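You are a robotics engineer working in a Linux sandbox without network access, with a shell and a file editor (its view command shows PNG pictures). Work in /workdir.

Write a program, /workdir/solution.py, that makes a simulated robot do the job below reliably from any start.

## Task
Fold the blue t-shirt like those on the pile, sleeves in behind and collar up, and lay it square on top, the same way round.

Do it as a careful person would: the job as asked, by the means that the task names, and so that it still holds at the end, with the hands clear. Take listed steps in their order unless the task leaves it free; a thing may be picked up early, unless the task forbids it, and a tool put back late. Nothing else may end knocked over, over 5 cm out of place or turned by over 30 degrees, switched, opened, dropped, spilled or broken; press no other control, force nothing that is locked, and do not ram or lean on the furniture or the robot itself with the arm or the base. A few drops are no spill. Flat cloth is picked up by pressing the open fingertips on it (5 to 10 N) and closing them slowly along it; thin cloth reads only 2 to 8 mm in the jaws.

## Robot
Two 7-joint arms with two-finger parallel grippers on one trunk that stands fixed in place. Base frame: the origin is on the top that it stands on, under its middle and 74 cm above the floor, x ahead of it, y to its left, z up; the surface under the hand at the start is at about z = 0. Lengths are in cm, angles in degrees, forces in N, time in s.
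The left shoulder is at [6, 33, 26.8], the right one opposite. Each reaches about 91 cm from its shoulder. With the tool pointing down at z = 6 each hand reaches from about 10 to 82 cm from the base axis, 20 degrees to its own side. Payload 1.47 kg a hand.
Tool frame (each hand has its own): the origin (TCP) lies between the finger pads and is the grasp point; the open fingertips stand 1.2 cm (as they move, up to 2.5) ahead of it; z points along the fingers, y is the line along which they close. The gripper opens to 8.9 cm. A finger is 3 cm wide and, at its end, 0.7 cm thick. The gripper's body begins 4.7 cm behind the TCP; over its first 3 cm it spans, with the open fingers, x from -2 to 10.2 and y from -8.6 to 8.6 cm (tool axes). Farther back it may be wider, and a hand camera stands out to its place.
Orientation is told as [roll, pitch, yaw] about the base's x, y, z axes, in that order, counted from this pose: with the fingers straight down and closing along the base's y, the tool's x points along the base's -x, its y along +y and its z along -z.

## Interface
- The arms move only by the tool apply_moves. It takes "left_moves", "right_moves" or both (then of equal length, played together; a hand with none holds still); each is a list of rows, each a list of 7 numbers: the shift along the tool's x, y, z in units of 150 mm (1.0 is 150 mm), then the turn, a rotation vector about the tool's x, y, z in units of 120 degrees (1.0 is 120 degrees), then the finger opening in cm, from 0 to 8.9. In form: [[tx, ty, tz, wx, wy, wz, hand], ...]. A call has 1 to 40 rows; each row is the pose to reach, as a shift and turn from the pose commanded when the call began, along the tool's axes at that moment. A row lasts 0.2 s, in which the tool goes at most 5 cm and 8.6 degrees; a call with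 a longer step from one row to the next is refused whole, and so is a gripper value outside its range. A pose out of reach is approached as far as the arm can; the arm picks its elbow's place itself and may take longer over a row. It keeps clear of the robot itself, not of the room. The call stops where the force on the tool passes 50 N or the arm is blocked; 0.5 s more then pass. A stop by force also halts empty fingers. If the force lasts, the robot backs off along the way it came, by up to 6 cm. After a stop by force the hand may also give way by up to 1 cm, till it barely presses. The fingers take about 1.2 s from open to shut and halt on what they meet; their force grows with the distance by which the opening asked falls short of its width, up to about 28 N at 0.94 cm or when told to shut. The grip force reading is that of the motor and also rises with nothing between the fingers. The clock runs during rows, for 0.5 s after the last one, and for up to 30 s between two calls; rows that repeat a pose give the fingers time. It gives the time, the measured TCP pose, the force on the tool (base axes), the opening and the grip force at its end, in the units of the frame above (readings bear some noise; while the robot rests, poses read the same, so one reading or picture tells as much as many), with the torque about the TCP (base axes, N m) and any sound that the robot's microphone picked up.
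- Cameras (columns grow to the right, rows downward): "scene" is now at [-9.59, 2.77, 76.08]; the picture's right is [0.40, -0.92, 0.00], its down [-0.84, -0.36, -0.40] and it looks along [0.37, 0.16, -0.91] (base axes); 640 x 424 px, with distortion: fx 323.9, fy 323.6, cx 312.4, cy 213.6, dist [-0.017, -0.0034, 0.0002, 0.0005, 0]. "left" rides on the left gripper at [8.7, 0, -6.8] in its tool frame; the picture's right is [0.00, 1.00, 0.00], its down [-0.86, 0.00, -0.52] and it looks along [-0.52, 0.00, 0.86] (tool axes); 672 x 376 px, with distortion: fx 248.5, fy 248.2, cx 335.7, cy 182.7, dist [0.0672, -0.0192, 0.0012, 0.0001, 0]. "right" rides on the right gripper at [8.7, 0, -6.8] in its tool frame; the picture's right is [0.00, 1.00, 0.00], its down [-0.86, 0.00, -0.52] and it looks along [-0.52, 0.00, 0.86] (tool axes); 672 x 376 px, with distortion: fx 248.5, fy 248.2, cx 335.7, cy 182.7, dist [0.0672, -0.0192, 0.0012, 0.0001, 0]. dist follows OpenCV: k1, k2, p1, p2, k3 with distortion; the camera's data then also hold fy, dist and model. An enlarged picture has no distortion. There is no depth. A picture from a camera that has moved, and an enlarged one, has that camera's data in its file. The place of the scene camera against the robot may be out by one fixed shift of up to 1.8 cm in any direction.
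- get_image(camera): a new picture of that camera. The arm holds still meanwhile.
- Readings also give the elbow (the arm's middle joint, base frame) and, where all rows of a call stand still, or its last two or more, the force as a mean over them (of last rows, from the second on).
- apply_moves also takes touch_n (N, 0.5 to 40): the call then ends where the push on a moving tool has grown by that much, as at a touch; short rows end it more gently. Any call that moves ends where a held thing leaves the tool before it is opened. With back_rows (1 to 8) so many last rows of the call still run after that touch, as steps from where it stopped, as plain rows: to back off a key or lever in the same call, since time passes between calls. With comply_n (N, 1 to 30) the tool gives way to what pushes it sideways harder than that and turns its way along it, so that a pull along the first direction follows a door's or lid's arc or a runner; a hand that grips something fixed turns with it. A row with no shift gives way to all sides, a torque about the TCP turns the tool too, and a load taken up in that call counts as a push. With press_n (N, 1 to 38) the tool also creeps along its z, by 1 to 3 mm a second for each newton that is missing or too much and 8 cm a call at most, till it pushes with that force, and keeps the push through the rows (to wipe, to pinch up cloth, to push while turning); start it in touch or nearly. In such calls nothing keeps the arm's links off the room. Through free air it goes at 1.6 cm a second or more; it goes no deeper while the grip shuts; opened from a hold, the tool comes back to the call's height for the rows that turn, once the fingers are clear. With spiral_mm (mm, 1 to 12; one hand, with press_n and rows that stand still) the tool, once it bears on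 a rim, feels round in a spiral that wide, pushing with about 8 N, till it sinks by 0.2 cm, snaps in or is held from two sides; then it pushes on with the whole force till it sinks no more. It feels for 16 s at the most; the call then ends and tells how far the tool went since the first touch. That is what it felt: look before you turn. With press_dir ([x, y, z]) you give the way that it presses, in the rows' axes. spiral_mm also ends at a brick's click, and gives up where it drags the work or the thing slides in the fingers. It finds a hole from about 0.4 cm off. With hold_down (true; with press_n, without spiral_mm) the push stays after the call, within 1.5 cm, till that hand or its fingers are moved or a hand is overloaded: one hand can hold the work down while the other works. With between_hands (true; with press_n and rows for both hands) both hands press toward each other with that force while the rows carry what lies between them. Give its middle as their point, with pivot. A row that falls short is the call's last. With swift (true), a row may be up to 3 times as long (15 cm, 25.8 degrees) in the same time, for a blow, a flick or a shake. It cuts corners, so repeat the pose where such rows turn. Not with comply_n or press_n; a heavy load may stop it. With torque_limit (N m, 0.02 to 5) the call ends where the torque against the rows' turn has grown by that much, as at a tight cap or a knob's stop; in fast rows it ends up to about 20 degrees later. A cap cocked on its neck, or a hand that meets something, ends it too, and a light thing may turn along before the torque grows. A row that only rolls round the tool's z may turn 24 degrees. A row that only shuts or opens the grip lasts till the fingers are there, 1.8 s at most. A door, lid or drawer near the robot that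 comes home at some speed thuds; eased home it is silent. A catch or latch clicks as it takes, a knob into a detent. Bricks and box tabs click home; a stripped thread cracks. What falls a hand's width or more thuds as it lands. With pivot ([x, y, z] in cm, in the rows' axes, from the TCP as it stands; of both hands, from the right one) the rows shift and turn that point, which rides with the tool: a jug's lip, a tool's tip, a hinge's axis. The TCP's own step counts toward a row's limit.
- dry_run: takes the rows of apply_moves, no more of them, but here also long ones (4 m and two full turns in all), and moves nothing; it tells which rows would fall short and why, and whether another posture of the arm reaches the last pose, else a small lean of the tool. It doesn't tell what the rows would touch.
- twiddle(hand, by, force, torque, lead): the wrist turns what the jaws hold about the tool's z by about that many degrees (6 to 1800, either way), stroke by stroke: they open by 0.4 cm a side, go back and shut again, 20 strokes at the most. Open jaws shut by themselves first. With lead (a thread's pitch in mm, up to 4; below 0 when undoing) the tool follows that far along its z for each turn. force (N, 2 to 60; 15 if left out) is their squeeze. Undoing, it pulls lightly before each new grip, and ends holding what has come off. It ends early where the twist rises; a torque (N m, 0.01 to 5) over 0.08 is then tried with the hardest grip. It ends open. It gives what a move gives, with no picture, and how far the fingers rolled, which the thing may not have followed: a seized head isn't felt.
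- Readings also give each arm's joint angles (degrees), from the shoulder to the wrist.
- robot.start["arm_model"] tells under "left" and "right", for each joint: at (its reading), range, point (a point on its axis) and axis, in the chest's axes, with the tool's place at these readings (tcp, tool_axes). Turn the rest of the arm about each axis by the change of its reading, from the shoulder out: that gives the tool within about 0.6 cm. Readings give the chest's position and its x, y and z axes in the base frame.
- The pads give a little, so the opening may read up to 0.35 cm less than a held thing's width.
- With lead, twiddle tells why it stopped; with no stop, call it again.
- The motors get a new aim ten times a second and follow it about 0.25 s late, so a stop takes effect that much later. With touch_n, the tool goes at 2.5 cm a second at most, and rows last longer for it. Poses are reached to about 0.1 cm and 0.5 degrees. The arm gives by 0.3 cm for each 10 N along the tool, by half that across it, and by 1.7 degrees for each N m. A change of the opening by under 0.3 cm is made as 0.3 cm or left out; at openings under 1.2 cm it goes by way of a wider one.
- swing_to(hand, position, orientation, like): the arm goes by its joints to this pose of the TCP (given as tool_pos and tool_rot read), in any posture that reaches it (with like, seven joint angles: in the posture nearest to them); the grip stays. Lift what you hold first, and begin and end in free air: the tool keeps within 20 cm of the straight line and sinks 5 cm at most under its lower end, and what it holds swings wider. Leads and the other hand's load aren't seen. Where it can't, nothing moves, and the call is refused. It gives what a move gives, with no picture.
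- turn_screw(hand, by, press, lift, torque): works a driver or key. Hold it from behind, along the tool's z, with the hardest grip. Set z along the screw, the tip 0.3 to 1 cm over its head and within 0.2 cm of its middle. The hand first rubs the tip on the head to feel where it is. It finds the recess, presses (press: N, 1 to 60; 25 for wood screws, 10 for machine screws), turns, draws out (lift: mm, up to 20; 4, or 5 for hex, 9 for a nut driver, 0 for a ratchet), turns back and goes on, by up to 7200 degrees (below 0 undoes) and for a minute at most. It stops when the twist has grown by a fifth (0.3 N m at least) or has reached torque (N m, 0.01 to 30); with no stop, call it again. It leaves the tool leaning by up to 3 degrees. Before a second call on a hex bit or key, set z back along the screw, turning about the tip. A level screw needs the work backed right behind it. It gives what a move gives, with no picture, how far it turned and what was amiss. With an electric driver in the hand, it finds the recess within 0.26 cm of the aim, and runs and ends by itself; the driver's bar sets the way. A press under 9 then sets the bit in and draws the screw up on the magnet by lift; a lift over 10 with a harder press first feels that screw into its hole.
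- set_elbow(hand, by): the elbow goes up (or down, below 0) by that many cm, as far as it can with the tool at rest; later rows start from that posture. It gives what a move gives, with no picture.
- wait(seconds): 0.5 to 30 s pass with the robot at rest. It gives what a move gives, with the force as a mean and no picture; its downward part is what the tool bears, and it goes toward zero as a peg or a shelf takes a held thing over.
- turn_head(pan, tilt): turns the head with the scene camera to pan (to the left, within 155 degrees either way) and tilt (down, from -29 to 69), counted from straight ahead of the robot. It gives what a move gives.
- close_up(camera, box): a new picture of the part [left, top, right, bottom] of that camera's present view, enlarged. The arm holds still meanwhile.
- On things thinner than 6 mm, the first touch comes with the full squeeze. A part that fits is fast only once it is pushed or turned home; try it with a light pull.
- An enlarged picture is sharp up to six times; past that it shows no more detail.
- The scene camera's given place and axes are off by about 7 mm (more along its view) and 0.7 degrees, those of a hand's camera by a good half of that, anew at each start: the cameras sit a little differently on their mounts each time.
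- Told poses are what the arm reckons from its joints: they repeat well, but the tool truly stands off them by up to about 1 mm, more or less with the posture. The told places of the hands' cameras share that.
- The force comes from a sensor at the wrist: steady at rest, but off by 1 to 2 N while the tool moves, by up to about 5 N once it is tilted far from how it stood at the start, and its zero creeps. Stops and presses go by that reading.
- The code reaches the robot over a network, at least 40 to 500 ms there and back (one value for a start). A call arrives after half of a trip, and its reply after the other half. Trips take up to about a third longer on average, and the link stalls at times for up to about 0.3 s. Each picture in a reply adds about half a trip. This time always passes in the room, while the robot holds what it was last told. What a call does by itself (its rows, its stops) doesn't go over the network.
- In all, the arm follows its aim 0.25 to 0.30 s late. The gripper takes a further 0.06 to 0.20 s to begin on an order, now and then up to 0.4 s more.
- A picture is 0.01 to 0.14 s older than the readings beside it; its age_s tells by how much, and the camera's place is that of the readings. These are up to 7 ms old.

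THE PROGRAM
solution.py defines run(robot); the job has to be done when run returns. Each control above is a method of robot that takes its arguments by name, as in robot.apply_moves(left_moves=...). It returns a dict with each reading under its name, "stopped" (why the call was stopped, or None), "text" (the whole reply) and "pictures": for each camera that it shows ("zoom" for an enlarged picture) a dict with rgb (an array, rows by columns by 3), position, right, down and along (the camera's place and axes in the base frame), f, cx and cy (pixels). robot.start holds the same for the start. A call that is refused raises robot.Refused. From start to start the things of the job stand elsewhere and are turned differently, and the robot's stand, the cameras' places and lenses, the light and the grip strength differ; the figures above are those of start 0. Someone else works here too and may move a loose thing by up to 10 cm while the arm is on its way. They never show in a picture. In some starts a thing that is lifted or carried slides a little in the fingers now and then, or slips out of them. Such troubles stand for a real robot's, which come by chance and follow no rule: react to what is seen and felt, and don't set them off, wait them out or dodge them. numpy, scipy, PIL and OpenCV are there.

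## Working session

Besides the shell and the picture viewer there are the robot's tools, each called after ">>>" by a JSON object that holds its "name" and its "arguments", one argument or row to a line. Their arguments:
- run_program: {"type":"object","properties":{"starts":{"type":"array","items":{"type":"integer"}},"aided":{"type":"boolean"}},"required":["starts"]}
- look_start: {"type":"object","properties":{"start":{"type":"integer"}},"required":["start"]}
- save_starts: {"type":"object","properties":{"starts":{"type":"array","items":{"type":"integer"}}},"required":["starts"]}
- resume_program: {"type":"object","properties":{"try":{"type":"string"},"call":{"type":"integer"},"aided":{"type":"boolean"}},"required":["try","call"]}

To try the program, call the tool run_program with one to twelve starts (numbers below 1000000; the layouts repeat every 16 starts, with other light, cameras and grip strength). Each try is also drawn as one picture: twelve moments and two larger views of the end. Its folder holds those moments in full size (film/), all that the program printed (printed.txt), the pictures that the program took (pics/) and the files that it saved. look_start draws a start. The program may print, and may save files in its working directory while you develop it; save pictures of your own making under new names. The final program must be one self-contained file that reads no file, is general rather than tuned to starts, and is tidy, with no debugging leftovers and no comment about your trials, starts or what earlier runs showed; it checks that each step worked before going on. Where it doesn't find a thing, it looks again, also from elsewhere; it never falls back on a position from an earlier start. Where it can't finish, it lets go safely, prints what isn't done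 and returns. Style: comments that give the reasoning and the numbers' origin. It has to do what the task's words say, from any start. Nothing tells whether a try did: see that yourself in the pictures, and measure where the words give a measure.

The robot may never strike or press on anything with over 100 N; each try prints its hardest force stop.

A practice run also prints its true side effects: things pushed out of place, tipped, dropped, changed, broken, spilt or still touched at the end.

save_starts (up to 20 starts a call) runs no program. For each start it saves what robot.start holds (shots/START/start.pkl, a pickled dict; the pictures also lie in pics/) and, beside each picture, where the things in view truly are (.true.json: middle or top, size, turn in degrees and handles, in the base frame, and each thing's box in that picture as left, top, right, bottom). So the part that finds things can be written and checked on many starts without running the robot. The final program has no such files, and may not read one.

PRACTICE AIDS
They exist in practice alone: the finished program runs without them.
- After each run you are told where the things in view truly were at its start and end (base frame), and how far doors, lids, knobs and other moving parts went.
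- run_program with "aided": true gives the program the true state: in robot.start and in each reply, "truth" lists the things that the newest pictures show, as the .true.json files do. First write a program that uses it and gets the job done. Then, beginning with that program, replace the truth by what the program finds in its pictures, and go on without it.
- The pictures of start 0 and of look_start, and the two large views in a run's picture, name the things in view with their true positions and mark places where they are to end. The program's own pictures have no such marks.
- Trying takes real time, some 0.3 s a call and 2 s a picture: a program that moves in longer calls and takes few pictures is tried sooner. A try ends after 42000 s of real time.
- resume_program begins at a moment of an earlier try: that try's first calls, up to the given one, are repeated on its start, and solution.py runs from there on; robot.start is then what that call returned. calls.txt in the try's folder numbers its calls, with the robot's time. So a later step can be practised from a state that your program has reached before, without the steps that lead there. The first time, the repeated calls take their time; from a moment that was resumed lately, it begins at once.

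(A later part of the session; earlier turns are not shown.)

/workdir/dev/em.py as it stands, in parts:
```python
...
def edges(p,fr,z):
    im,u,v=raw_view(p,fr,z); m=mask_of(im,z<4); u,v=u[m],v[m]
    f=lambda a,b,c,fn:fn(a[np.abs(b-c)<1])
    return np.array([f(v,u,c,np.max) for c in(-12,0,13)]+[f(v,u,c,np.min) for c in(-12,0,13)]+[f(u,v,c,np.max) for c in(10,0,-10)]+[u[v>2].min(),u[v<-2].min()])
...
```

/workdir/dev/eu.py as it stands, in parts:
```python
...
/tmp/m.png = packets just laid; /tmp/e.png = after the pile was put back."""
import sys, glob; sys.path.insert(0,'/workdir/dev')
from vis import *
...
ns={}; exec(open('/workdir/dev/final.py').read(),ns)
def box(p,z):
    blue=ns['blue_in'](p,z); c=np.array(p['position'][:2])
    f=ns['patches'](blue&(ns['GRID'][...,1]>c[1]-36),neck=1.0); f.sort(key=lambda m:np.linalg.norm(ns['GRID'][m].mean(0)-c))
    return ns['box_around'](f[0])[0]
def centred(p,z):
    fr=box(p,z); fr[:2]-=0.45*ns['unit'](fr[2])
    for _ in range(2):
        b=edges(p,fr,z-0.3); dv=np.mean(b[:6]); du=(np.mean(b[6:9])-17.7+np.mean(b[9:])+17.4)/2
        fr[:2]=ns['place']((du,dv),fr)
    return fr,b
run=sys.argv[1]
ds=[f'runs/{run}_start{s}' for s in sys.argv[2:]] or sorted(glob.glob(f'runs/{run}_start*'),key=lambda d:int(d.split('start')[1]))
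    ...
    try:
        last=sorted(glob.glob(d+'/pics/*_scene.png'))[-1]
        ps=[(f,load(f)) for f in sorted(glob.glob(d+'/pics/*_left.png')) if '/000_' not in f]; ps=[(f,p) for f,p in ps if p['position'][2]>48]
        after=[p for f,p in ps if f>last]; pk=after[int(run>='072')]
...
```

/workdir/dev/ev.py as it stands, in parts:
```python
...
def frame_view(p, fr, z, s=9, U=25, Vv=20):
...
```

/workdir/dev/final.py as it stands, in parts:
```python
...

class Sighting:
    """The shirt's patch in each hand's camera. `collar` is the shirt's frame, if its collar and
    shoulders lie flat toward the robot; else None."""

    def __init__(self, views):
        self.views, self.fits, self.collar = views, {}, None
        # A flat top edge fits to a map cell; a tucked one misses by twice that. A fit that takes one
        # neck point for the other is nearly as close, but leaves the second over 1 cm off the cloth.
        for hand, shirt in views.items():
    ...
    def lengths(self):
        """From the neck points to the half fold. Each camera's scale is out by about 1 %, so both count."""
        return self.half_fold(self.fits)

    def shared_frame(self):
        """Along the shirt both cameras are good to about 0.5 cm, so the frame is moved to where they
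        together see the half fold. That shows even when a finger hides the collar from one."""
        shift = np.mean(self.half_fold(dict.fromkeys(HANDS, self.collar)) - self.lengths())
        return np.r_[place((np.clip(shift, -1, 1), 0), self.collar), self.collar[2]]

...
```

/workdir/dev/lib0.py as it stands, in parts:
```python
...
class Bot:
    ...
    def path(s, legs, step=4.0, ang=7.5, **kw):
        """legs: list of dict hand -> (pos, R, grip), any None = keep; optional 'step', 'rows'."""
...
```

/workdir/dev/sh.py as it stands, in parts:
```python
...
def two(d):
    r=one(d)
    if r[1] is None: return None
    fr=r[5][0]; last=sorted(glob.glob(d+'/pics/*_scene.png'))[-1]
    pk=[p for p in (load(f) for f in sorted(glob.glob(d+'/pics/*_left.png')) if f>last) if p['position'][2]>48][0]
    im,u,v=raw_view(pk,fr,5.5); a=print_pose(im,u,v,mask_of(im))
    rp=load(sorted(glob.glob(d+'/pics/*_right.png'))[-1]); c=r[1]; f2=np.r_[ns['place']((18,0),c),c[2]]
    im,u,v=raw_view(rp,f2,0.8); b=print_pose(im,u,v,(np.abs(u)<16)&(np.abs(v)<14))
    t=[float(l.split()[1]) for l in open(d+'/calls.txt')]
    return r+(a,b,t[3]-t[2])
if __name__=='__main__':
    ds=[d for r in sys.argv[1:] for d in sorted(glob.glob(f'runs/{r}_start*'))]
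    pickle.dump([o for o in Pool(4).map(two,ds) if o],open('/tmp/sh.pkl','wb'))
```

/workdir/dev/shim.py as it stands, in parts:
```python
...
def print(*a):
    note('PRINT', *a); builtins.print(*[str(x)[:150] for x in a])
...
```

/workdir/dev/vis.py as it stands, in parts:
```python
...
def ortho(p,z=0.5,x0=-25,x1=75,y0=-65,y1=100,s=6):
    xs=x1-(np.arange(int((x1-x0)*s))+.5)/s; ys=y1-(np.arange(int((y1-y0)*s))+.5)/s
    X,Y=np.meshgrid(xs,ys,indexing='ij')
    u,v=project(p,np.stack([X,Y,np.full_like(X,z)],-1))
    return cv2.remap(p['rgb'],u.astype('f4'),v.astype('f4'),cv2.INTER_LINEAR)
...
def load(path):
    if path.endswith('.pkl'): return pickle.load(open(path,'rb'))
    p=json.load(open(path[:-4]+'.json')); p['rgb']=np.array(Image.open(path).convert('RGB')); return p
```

```bash
cd /workdir && cat > dev/pred.py <<'E'
"""pred.py: half-fold features against the far edge of the packet just laid"""
import sys, glob; sys.path.insert(0,'/workdir/dev')
from multiprocessing import Pool
exec(open('/workdir/dev/eu.py').read().split("run=sys.argv[1]")[0])
def one(d):
    try:
        scenes=sorted(glob.glob(d+'/pics/*_scene.png')); last=scenes[-1]
        ps=[(f,load(f)) for f in sorted(glob.glob(d+'/pics/*_left.png')) if '/000_' not in f]; hi=[(f,p) for f,p in ps if p['position'][2]>48]
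        pk=[p for f,p in hi if f>last][0]
        bare=[p for f,p in hi if f<last and np.dot(p['right'],pk['right'])>.9][-1]
        fr,b=centred(bare,3.5); e=edges(pk,fr,5.5)
        rf=sorted(glob.glob(d+'/pics/*_right.png'))[-1]; R=load(rf); L=[p for f,p in ps if f<rf][-1]
        G=ns['GRID']; beside=ns['local'](G,fr)[...,1]<-16.5
        S=ns['Sighting']({h:ns['patches'](ns['blue_in'](p,0.7)&beside)[0] for h,p in (('left',L),('right',R))})
        c=S.shared_frame(); ln=S.lengths()
        pts=ns['local'](G[S.views['right']],S.fits.get('right',c)); body=pts[pts[:,0]>ln.mean()-5,1]
        prof=[ns['strip'](S.views['right'],S.fits.get('right',c),v).max() for v in (-20,-10,0,10,20)]
        calls=[l.split()[-1] for l in open(d+'/calls.txt')]
        im=frame_view(R,c+np.r_[18*ns['unit'](c[2]),0],0.7,s=5,U=23,Vv=32)
        return d,e,c,ln,fr,(body.min(),body.max()),prof,im,frame_view(pk,fr,5.5,s=5,U=23)
    except Exception as x: return d,None,repr(x)
ds=sum([sorted(glob.glob(f'runs/{r}_start*')) for r in sys.argv[1:]],[])
with Pool(6) as P: out=P.map(one,ds)
np.set_printoptions(precision=1,suppress=True,linewidth=220,floatmode='fixed')
good=sorted([o for o in out if o[1] is not None],key=lambda o:-o[1][6:9].max())
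for o in out:
    if o[1] is None: print(o)
for d,e,c,ln,fr,body,prof,*_ in good: print(d[5:].ljust(16),'far',e[6:9],'left',e[:3],'neck',e[9:],'collar',c,'len',ln,'pile',fr,'body',np.array(body))
pickle.dump(good,open('/tmp/pred.pkl','wb'))
E
python3 dev/pred.py 062 063 064 072 073
```

```text
('runs/064_start73609', None, "ValueError('zero-size array to reduction operation maximum which has no identity')")
072_start215     far [20.8 19.4 18.5] left [14.3 14.1 13.8] neck [-18.1 -17.9] collar [18.2 -8.8 -1.4] len [36.7 37.0 36.7] pile [38.1 35.2 14.0] body [-21.9  24.6]
073_start232     far [20.2 20.8 18.6] left [13.6 13.3 12.4] neck [-17.6 -17.9] collar [18.7 -9.1 -0.8] len [36.4 36.6 36.6] pile [38.2 35.0 13.2] body [-21.4  25.1]
063_start211     far [20.7 19.3 18.6] left [14.5 14.5 14.3] neck [-18.7 -18.6] collar [18.1 -9.7 -0.0] len [37.0 37.2 37.0] pile [38.1 36.1 13.6] body [-24.1  25.9]
062_start198     far [20.5 19.2 18.5] left [14.9 15.1 14.5] neck [-16.6 -17.5] collar [ 18.5 -10.4  -1.7] len [36.6 37.0 36.3] pile [38.7 36.0 13.8] body [-23.6  25.5]
072_start218     far [20.5 18.4 17.6] left [14.4 14.3 13.2] neck [-17.8 -17.9] collar [18.6 -9.4  0.7] len [35.0 35.4 34.8] pile [37.9 36.0 13.0] body [-21.9  23.9]
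064_start998410  far [20.4 18.8 18.1] left [14.5 14.1 13.1] neck [-17.9 -17.9] collar [19.1 -9.5 -0.8] len [36.5 36.5 36.1] pile [38.2 35.6 13.8] body [-23.2  25.1]
072_start207     far [20.3 18.8 17.6] left [14.1 13.9 12.9] neck [-18.2 -18.3] collar [18.6 -9.5 -0.8] len [35.9 36.0 35.3] pile [38.0 35.5 14.3] body [-23.1  24.7]
064_start38413   far [20.1 19.4 18.9] left [14.6 14.5 14.2] neck [-18.1 -18.3] collar [17.0 -9.0 -0.2] len [36.8 37.1 37.1] pile [38.4 35.8 14.0] body [-23.4  25.4]
072_start193     far [19.9 18.8 18.3] left [14.1 13.9 13.7] neck [-18.4 -18.2] collar [19.2 -9.1 -0.5] len [35.6 36.0 36.0] pile [38.2 36.2 14.5] body [-22.0  25.1]
062_start197     far [19.8 19.1 18.3] left [14.3 13.9 14.3] neck [-18.1 -17.9] collar [17.8 -9.1 -0.8] len [36.9 37.2 37.0] pile [37.5 35.1 12.8] body [-23.7  24.1]
064_start712015  far [19.8 18.6 18.3] left [13.6 13.7 13.2] neck [-17.9 -17.8] collar [17.6 -9.5 -0.5] len [36.8 36.6 36.0] pile [37.7 35.3 13.4] body [-23.2  24.8]
072_start38413   far [19.8 19.1 18.9] left [14.6 14.8 14.2] neck [-18.3 -18.1] collar [17.1 -9.1 -0.2] len [36.5 36.7 36.3] pile [38.5 35.9 14.7] body [-23.1  25.5]
062_start189     far [19.7 18.6 18.1] left [13.7 13.3 12.8] neck [-17.5 -17.3] collar [ 19.2 -10.1  -0.5] len [36.0 35.9 35.3] pile [38.2 35.5 13.5] body [-22.4  24.1]
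064_start654408  far [19.7 19.4 18.9] left [13.5 13.5 12.9] neck [-17.9 -18.2] collar [ 19.6 -10.3  -0.8] len [36.6 36.5 35.9] pile [38.0 36.1 12.3] body [-22.5  26.0]
064_start9607    far [19.7 19.3 18.2] left [13.3 13.8 13.6] neck [-17.7 -17.4] collar [ 16.4 -10.3   0.5] len [36.0 36.9 36.7] pile [38.3 36.0 13.3] body [-22.5  26.7]
073_start228     far [19.7 18.7 17.5] left [13.5 13.9 13.6] neck [-18.4 -17.3] collar [19.2 -9.4 -0.3] len [35.0 35.8 35.7] pile [37.6 35.4 11.2] body [-22.4  24.8]
063_start202     far [19.6 18.4 17.7] left [14.2 14.4 14.4] neck [-17.5 -17.6] collar [18.5 -9.5 -0.1] len [35.6 36.3 36.2] pile [38.1 35.9 13.1] body [-22.4  25.6]
072_start212     far [19.6 18.9 18.7] left [15.2 14.8 14.4] neck [-17.9 -17.8] collar [17.8 -9.5 -1.3] len [37.6 37.6 37.0] pile [37.7 36.3 14.0] body [-24.0  25.8]
062_start190     far [19.5 18.1 17.2] left [14.3 14.3 13.8] neck [-18.3 -18.1] collar [18.7 -9.8 -0.5] len [35.0 35.9 35.8] pile [37.5 35.5 12.5] body [-21.0  25.3]
073_start230     far [19.4 18.1 17.4] left [14.7 14.3 13.9] neck [-18.3 -18.1] collar [17.5 -9.8  0.3] len [36.0 36.5 36.4] pile [38.5 36.0 13.2] body [-22.9  25.9]
064_start47605   far [19.3 18.8 18.4] left [15.2 15.2 14.5] neck [-18.6 -18.6] collar [17.8 -9.7 -0.7] len [36.5 36.7 36.1] pile [37.4 35.7 13.2] body [-23.1  24.2]
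073_start234     far [19.3 18.3 17.8] left [13.4 13.5 13.2] neck [-17.3 -17.7] collar [19.4 -9.4 -2.0] len [35.8 36.0 35.6] pile [38.3 35.6 14.7] body [-23.4  24.5]
062_start191     far [19.2 18.5 18.2] left [13.8 13.8 13.6] neck [-17.6 -17.9] collar [18.0 -9.3 -1.5] len [36.7 36.7 36.1] pile [37.9 35.3 14.0] body [-22.8  27.5]
062_start194     far [19.2 17.9 17.2] left [13.6 14.1 13.6] neck [-16.9 -16.4] collar [ 19.8 -10.0   0.5] len [33.9 34.5 34.5] pile [37.7 35.6 12.5] body [-21.0  23.5]
063_start205     far [19.2 18.2 17.8] left [14.5 14.2 14.1] neck [-17.8 -17.5] collar [17.8 -9.6 -0.9] len [36.7 37.2 37.2] pile [38.4 35.6 13.8] body [-23.4  25.6]
063_start208     far [19.2 17.7 17.3] left [13.9 14.3 14.1] neck [-18.2 -18.2] collar [19.3 -9.3 -0.6] len [35.6 36.0 35.8] pile [38.3 35.8 14.7] body [-22.4  24.8]
063_start209     far [19.2 18.5 17.8] left [14.5 14.3 13.8] neck [-18.2 -17.7] collar [18.5 -9.4 -0.0] len [36.1 36.3 36.0] pile [37.8 35.5 12.5] body [-21.6  25.2]
063_start210     far [19.2 18.1 17.2] left [14.6 14.7 14.1] neck [-18.2 -18.2] collar [17.5 -9.5 -0.3] len [36.0 36.7 36.6] pile [37.9 35.6 13.1] body [-22.1  26.7]
072_start216     far [19.2 18.2 17.5] left [14.8 14.5 14.3] neck [-17.8 -17.7] collar [ 16.6 -10.1   0.2] len [35.7 36.7 36.5] pile [38.4 36.0 12.8] body [-21.6  25.7]
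063_start201     far [19.1 17.8 17.8] left [14.2 14.2 13.3] neck [-18.5 -18.3] collar [19.4 -9.1 -0.0] len [35.6 35.6 35.0] pile [38.2 35.4 12.8] body [-23.1  23.7]
073_start229     far [18.9 17.8 16.9] left [14.6 14.3 13.7] neck [-18.3 -18.4] collar [18.0 -9.8  0.4] len [35.0 36.1 36.2] pile [37.4 35.2 13.5] body [-21.7  23.8]
063_start203     far [18.8 18.1 17.8] left [14.7 14.6 13.9] neck [-18.6 -18.3] collar [19.1 -8.8 -0.6] len [36.5 36.6 36.2] pile [38.1 35.6 14.0] body [-23.5  25.9]
064_start560014  far [18.8 18.2 17.7] left [14.2 14.1 13.6] neck [-18.3 -17.7] collar [18.8 -9.3 -0.8] len [35.3 36.2 36.4] pile [37.1 36.3 13.3] body [-22.7  26.3]
073_start233     far [18.8 18.1 17.4] left [13.7 13.7 13.2] neck [-17.8 -17.6] collar [ 17.3 -10.0  -0.9] len [35.9 36.4 36.2] pile [38.0 36.1 13.2] body [-23.0  26.6]
072_start224     far [18.7 18.6 17.5] left [13.5 13.6 13.5] neck [-18.4 -18.1] collar [ 18.5 -10.0  -0.3] len [36.0 36.4 36.4] pile [37.9 35.9 14.0] body [-23.0  25.7]
072_start198     far [18.6 17.8 17.5] left [14.5 14.3 13.8] neck [-17.6 -17.9] collar [ 18.8 -10.1  -1.1] len [36.1 36.5 36.5] pile [39.0 35.9 14.7] body [-23.1  25.7]
073_start236     far [18.4 18.3 18.5] left [14.7 14.6 14.2] neck [-18.5 -18.2] collar [17.9 -9.8 -0.6] len [36.9 37.2 36.9] pile [37.7 35.8 12.8] body [-23.1  26.7]
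062_start188     far [18.4 17.8 18.1] left [14.4 14.5 13.6] neck [-18.4 -18.1] collar [18.5 -9.2 -1.2] len [36.9 37.1 36.6] pile [37.9 35.1 12.5] body [-24.1  25.6]
064_start310004  far [18.4 17.5 17.7] left [14.9 14.3 13.1] neck [-18.2 -18.5] collar [18.1 -9.0 -0.9] len [36.7 36.5 35.4] pile [37.5 35.2 12.3] body [-23.0  24.6]
072_start211     far [18.4 18.1 17.9] left [15.7 14.9 14.2] neck [-18.6 -18.5] collar [18.0 -9.6  0.3] len [36.5 36.7 36.5] pile [38.4 36.2 14.0] body [-24.3  26.9]
073_start235     far [18.4 18.1 18.3] left [14.6 14.6 13.9] neck [-18.5 -17.9] collar [19.0 -9.9 -0.5] len [36.5 36.7 36.4] pile [38.0 36.4 14.0] body [-23.8  26.0]
062_start193     far [17.4 17.7 18.3] left [13.9 14.3 13.6] neck [-18.7 -18.3] collar [20.0 -9.7 -1.2] len [35.9 35.6 35.2] pile [38.3 36.0 11.9] body [-21.8  24.7]
062_start196     far [18.3 17.5 17.2] left [14.8 14.3 13.1] neck [-18.9 -18.7] collar [17.8 -9.4  0.1] len [36.4 36.4 35.9] pile [37.4 35.9 13.0] body [-22.9  23.6]
062_start199     far [18.3 17.9 17.7] left [13.8 13.9 13.7] neck [-18.8 -18.5] collar [18.9 -9.5  0.3] len [36.5 36.8 36.9] pile [38.0 35.7 14.0] body [-23.4  27.1]
063_start200     far [18.3 17.7 17.8] left [13.7 13.9 13.5] neck [-18.6 -18.4] collar [18.5 -9.3 -0.2] len [36.2 36.4 36.1] pile [38.5 35.6 12.5] body [-23.3  24.7]
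073_start225     far [18.3 18.1 17.6] left [14.5 14.2 13.4] neck [-18.1 -18.2] collar [19.6 -9.4 -1.1] len [36.5 36.5 36.1] pile [38.2 35.7 14.0] body [-22.6  26.7]
073_start226     far [18.3 17.7 17.7] left [13.7 13.9 13.5] neck [-17.9 -17.6] collar [19.2 -9.6 -1.0] len [36.2 36.2 35.9] pile [38.3 35.4 14.0] body [-22.9  26.2]
072_start204     far [18.2 17.4 17.6] left [14.5 14.2 13.7] neck [-18.4 -17.9] collar [ 17.1 -10.5  -0.0] len [36.4 36.4 36.1] pile [38.1 35.6 14.0] body [-23.0  26.3]
064_start160012  far [18.1 17.8 17.9] left [14.1 13.6 13.3] neck [-18.4 -17.7] collar [ 17.6 -10.5  -0.8] len [36.1 36.5 36.3] pile [38.0 35.9 13.8] body [-20.8  25.8]
064_start2411    far [18.1 17.8 17.2] left [14.2 14.4 14.1] neck [-18.6 -18.3] collar [19.9 -9.8 -0.5] len [35.2 36.1 35.9] pile [38.2 36.0 14.0] body [-20.7  26.8]
064_start820006  far [18.1 17.1 17.1] left [13.8 13.7 13.1] neck [-18.2 -18.1] collar [ 19.7 -10.3  -0.2] len [35.3 36.1 35.8] pile [38.7 35.9 13.5] body [-21.1  25.2]
072_start213     far [18.1 17.1 16.6] left [14.8 14.4 13.9] neck [-17.8 -18.3] collar [ 19.5 -10.2   0.3] len [34.0 35.3 35.9] pile [37.5 35.7 13.5] body [-20.7  25.3]
062_start195     far [17.9 17.2 17.4] left [14.1 14.1 13.6] neck [-18.8 -18.3] collar [19.4 -9.0 -0.7] len [36.3 36.4 36.2] pile [38.3 35.4 14.0] body [-23.1  26.0]
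073_start231     far [17.8 17.9 17.7] left [14.7 14.2 13.6] neck [-18.4 -17.9] collar [18.6 -9.0 -0.3] len [35.9 36.1 36.0] pile [38.2 35.6 14.6] body [-23.8  25.7]
063_start206     far [17.8 17.4 17.3] left [14.6 14.2 13.2] neck [-18.8 -18.5] collar [19.2 -8.9 -0.4] len [36.5 36.9 36.9] pile [38.0 35.4 14.0] body [-24.4  24.9]
062_start192     far [17.7 17.4 16.9] left [14.6 14.3 14.4] neck [-18.5 -17.8] collar [19.8 -9.5  0.3] len [34.7 34.9 34.9] pile [37.8 35.6 13.0] body [-21.2  24.9]
073_start227     far [17.4 17.3 17.5] left [14.2 14.1 13.6] neck [-18.5 -17.8] collar [17.4 -9.7  0.5] len [36.5 36.9 37.0] pile [38.5 36.1 14.3] body [-23.6  26.4]
063_start207     far [17.2 16.9 16.6] left [14.4 14.2 13.5] neck [-18.3 -18.2] collar [18.1 -9.5  0.4] len [34.6 35.7 36.6] pile [38.0 35.4 14.0] body [-19.0  26.5]
063_start204     far [16.8 16.9 16.9] left [13.4 13.2 12.8] neck [-18.9 -17.9] collar [19.9 -9.9 -0.7] len [36.2 36.8 36.6] pile [38.0 35.6 13.4] body [-23.2  26.9]
```

```bash
cd /workdir && rm -f /tmp/m.png && python3 - <<'E'
import pickle, numpy as np, cv2
from PIL import Image
g=pickle.load(open('/tmp/pred.pkl','rb'))
y=np.array([o[1][6] for o in g])
F={'lenR':[o[3][0] for o in g],'lenL':[o[3][2] for o in g],'dlen':[o[3][2]-o[3][0] for o in g],'head':[o[2][2] for o in g],'cx':[o[2][0] for o in g],'cy':[o[2][1] for o in g],'pileh':[o[4][2] for o in g],'pilex':[o[4][0] for o in g],'piley':[o[4][1] for o in g],'bodyR':[o[5][0] for o in g],'bodyL':[o[5][1] for o in g],'bodyW':[o[5][1]-o[5][0] for o in g],'p20':[o[6][4]-o[6][2] for o in g],'m20':[o[6][0]-o[6][2] for o in g]}
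for k,v in F.items(): print(k,'%.2f'%np.corrcoef(v,y)[0,1],'%.2f'%np.corrcoef(v,y-np.array([o[1][9] for o in g]))[0,1])
ims=[]
for o in g[:9]+g[-9:]:
    im=np.hstack([o[7],o[8]]).copy(); cv2.putText(im,o[0][5:],(5,18),0,.5,(255,255,255),2); ims.append(im)
Image.fromarray(np.vstack([np.hstack(ims[i:i+3]) for i in range(0,18,3)])).save('/tmp/m.png')
E
```

```text
lenR 0.19 0.31
lenL 0.00 0.11
dlen -0.22 -0.26
head -0.15 -0.03
cx -0.25 -0.25
cy 0.12 0.30
pileh -0.03 -0.06
pilex 0.00 -0.10
piley -0.01 0.01
bodyR -0.13 -0.24
bodyL -0.32 -0.28
bodyW -0.11 -0.01
p20 -0.28 -0.27
m20 0.14 0.20
```

View /tmp/m.png

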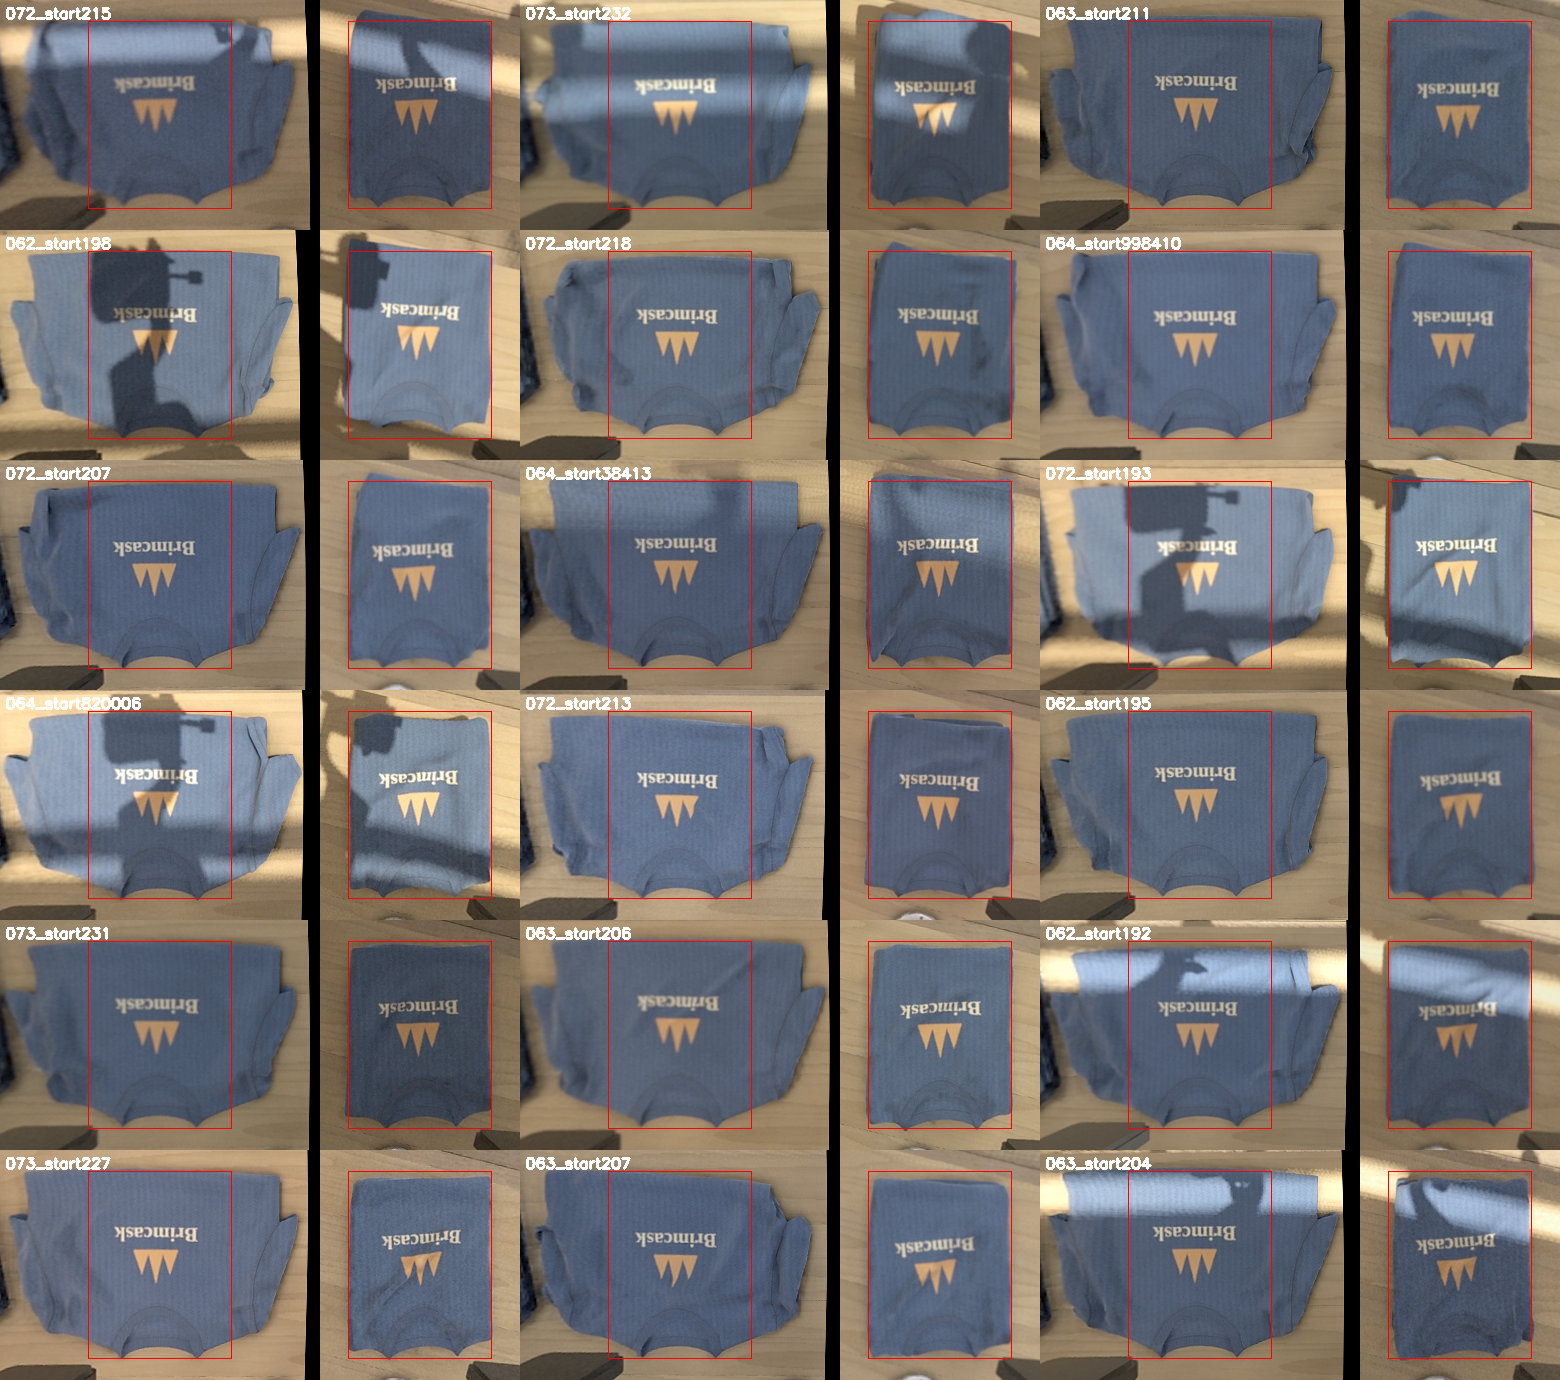

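```bash
cd /workdir && cat > /tmp/tr.py <<'E'
import sys, glob; sys.path.insert(0,'/workdir/dev')
from vis import *
rows=[]
for r in sys.argv[1:]:
    d='runs/'+r
    sc=sorted(glob.glob(d+'/pics/*_scene.png')); lf=sorted(glob.glob(d+'/pics/*_left.png'))
    lf=[f for f in lf if '/000_' not in f]
    def o(f): return (255*(ortho(load(f),0.7,0,68,-45,40,4)/255.)**0.7).astype('u1')
    hem=sc[5]
    im=load(hem)['rgb'][100:330,180:470]; im=cv2.resize((255*(im/255.)**0.7).astype('u1'),(343,272),interpolation=cv2.INTER_CUBIC)
    a=np.hstack([o(lf[0]),o(lf[1]),im,o(lf[2])]).copy(); cv2.putText(a,r,(5,18),0,.5,(255,255,255),2); rows.append(a)
Image.fromarray(np.vstack(rows)).save('/tmp/m.png')
E
rm -f /tmp/m.png; python3 /tmp/tr.py 072_start215 073_start232 072_start218 064_start998410 072_start207 073_start231
```

```text
(no output)
```

View /tmp/m.png

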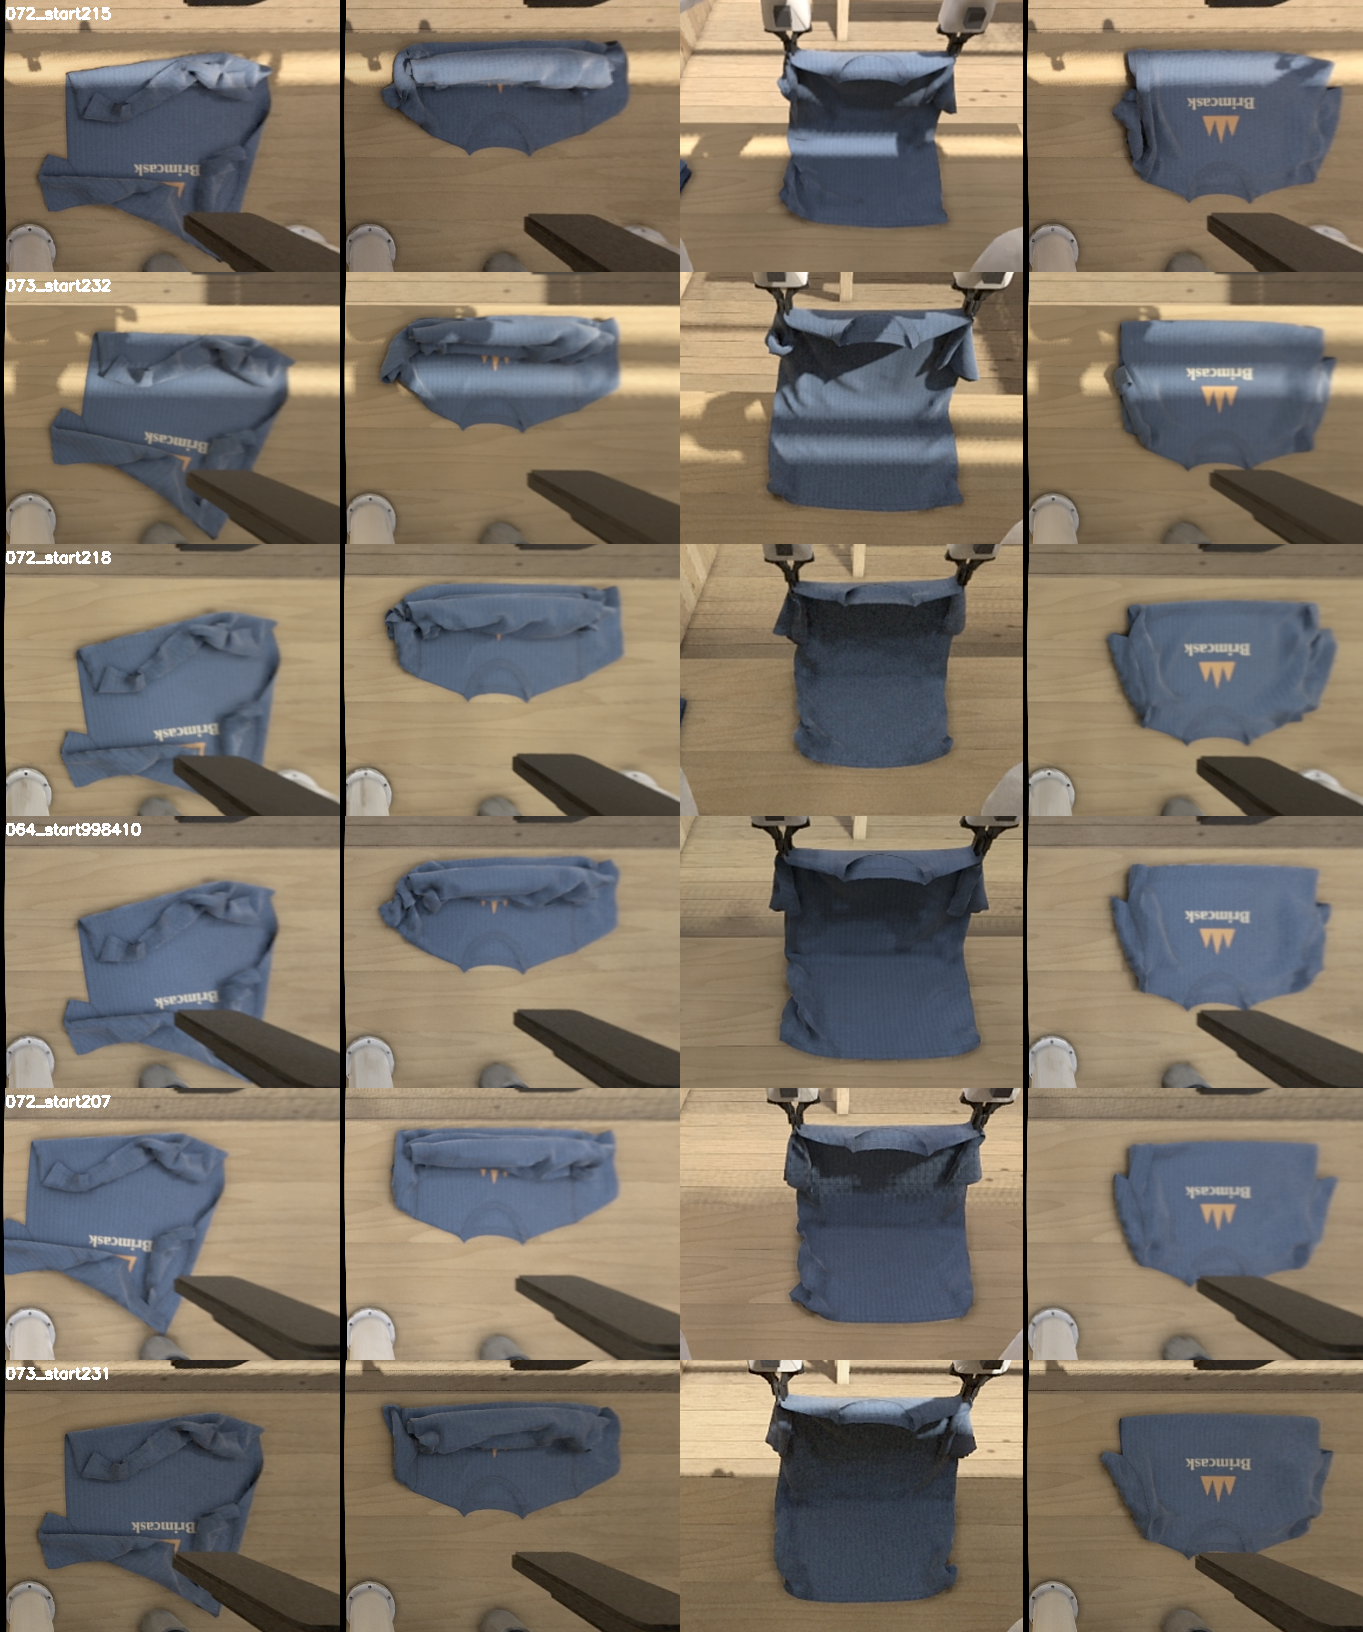

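```bash
cd /workdir && cat > /tmp/tr2.py <<'E'
import sys, glob; sys.path.insert(0,'/workdir/dev')
from vis import *
g=pickle.load(open('/tmp/pred.pkl','rb')); ims=[]
for o in g:
    d=o[0]; lf=[f for f in sorted(glob.glob(d+'/pics/*_left.png')) if '/000_' not in f]
    def v(f,*b): return (255*(ortho(load(f),0.7,*b,4)/255.)**0.65).astype('u1')
    rf=sorted(glob.glob(d+'/pics/*_right.png'))[-1]; L=[f for f in lf if f<rf][-1]
    a=np.hstack([v(lf[1],24,66,3,34),v(L,18,60,-2,24)]).copy(); cv2.putText(a,d[5:].replace('_start',' ')+' %.1f'%o[1][6:9].max(),(3,14),0,.45,(255,255,255),1); ims.append(a)
while len(ims)%7: ims.append(ims[0]*0)
Image.fromarray(np.vstack([np.hstack(ims[i:i+7]) for i in range(0,len(ims),7)])).save('/tmp/m.png')
E
rm -f /tmp/m.png; python3 /tmp/tr2.py
```

```text
(no output)
```

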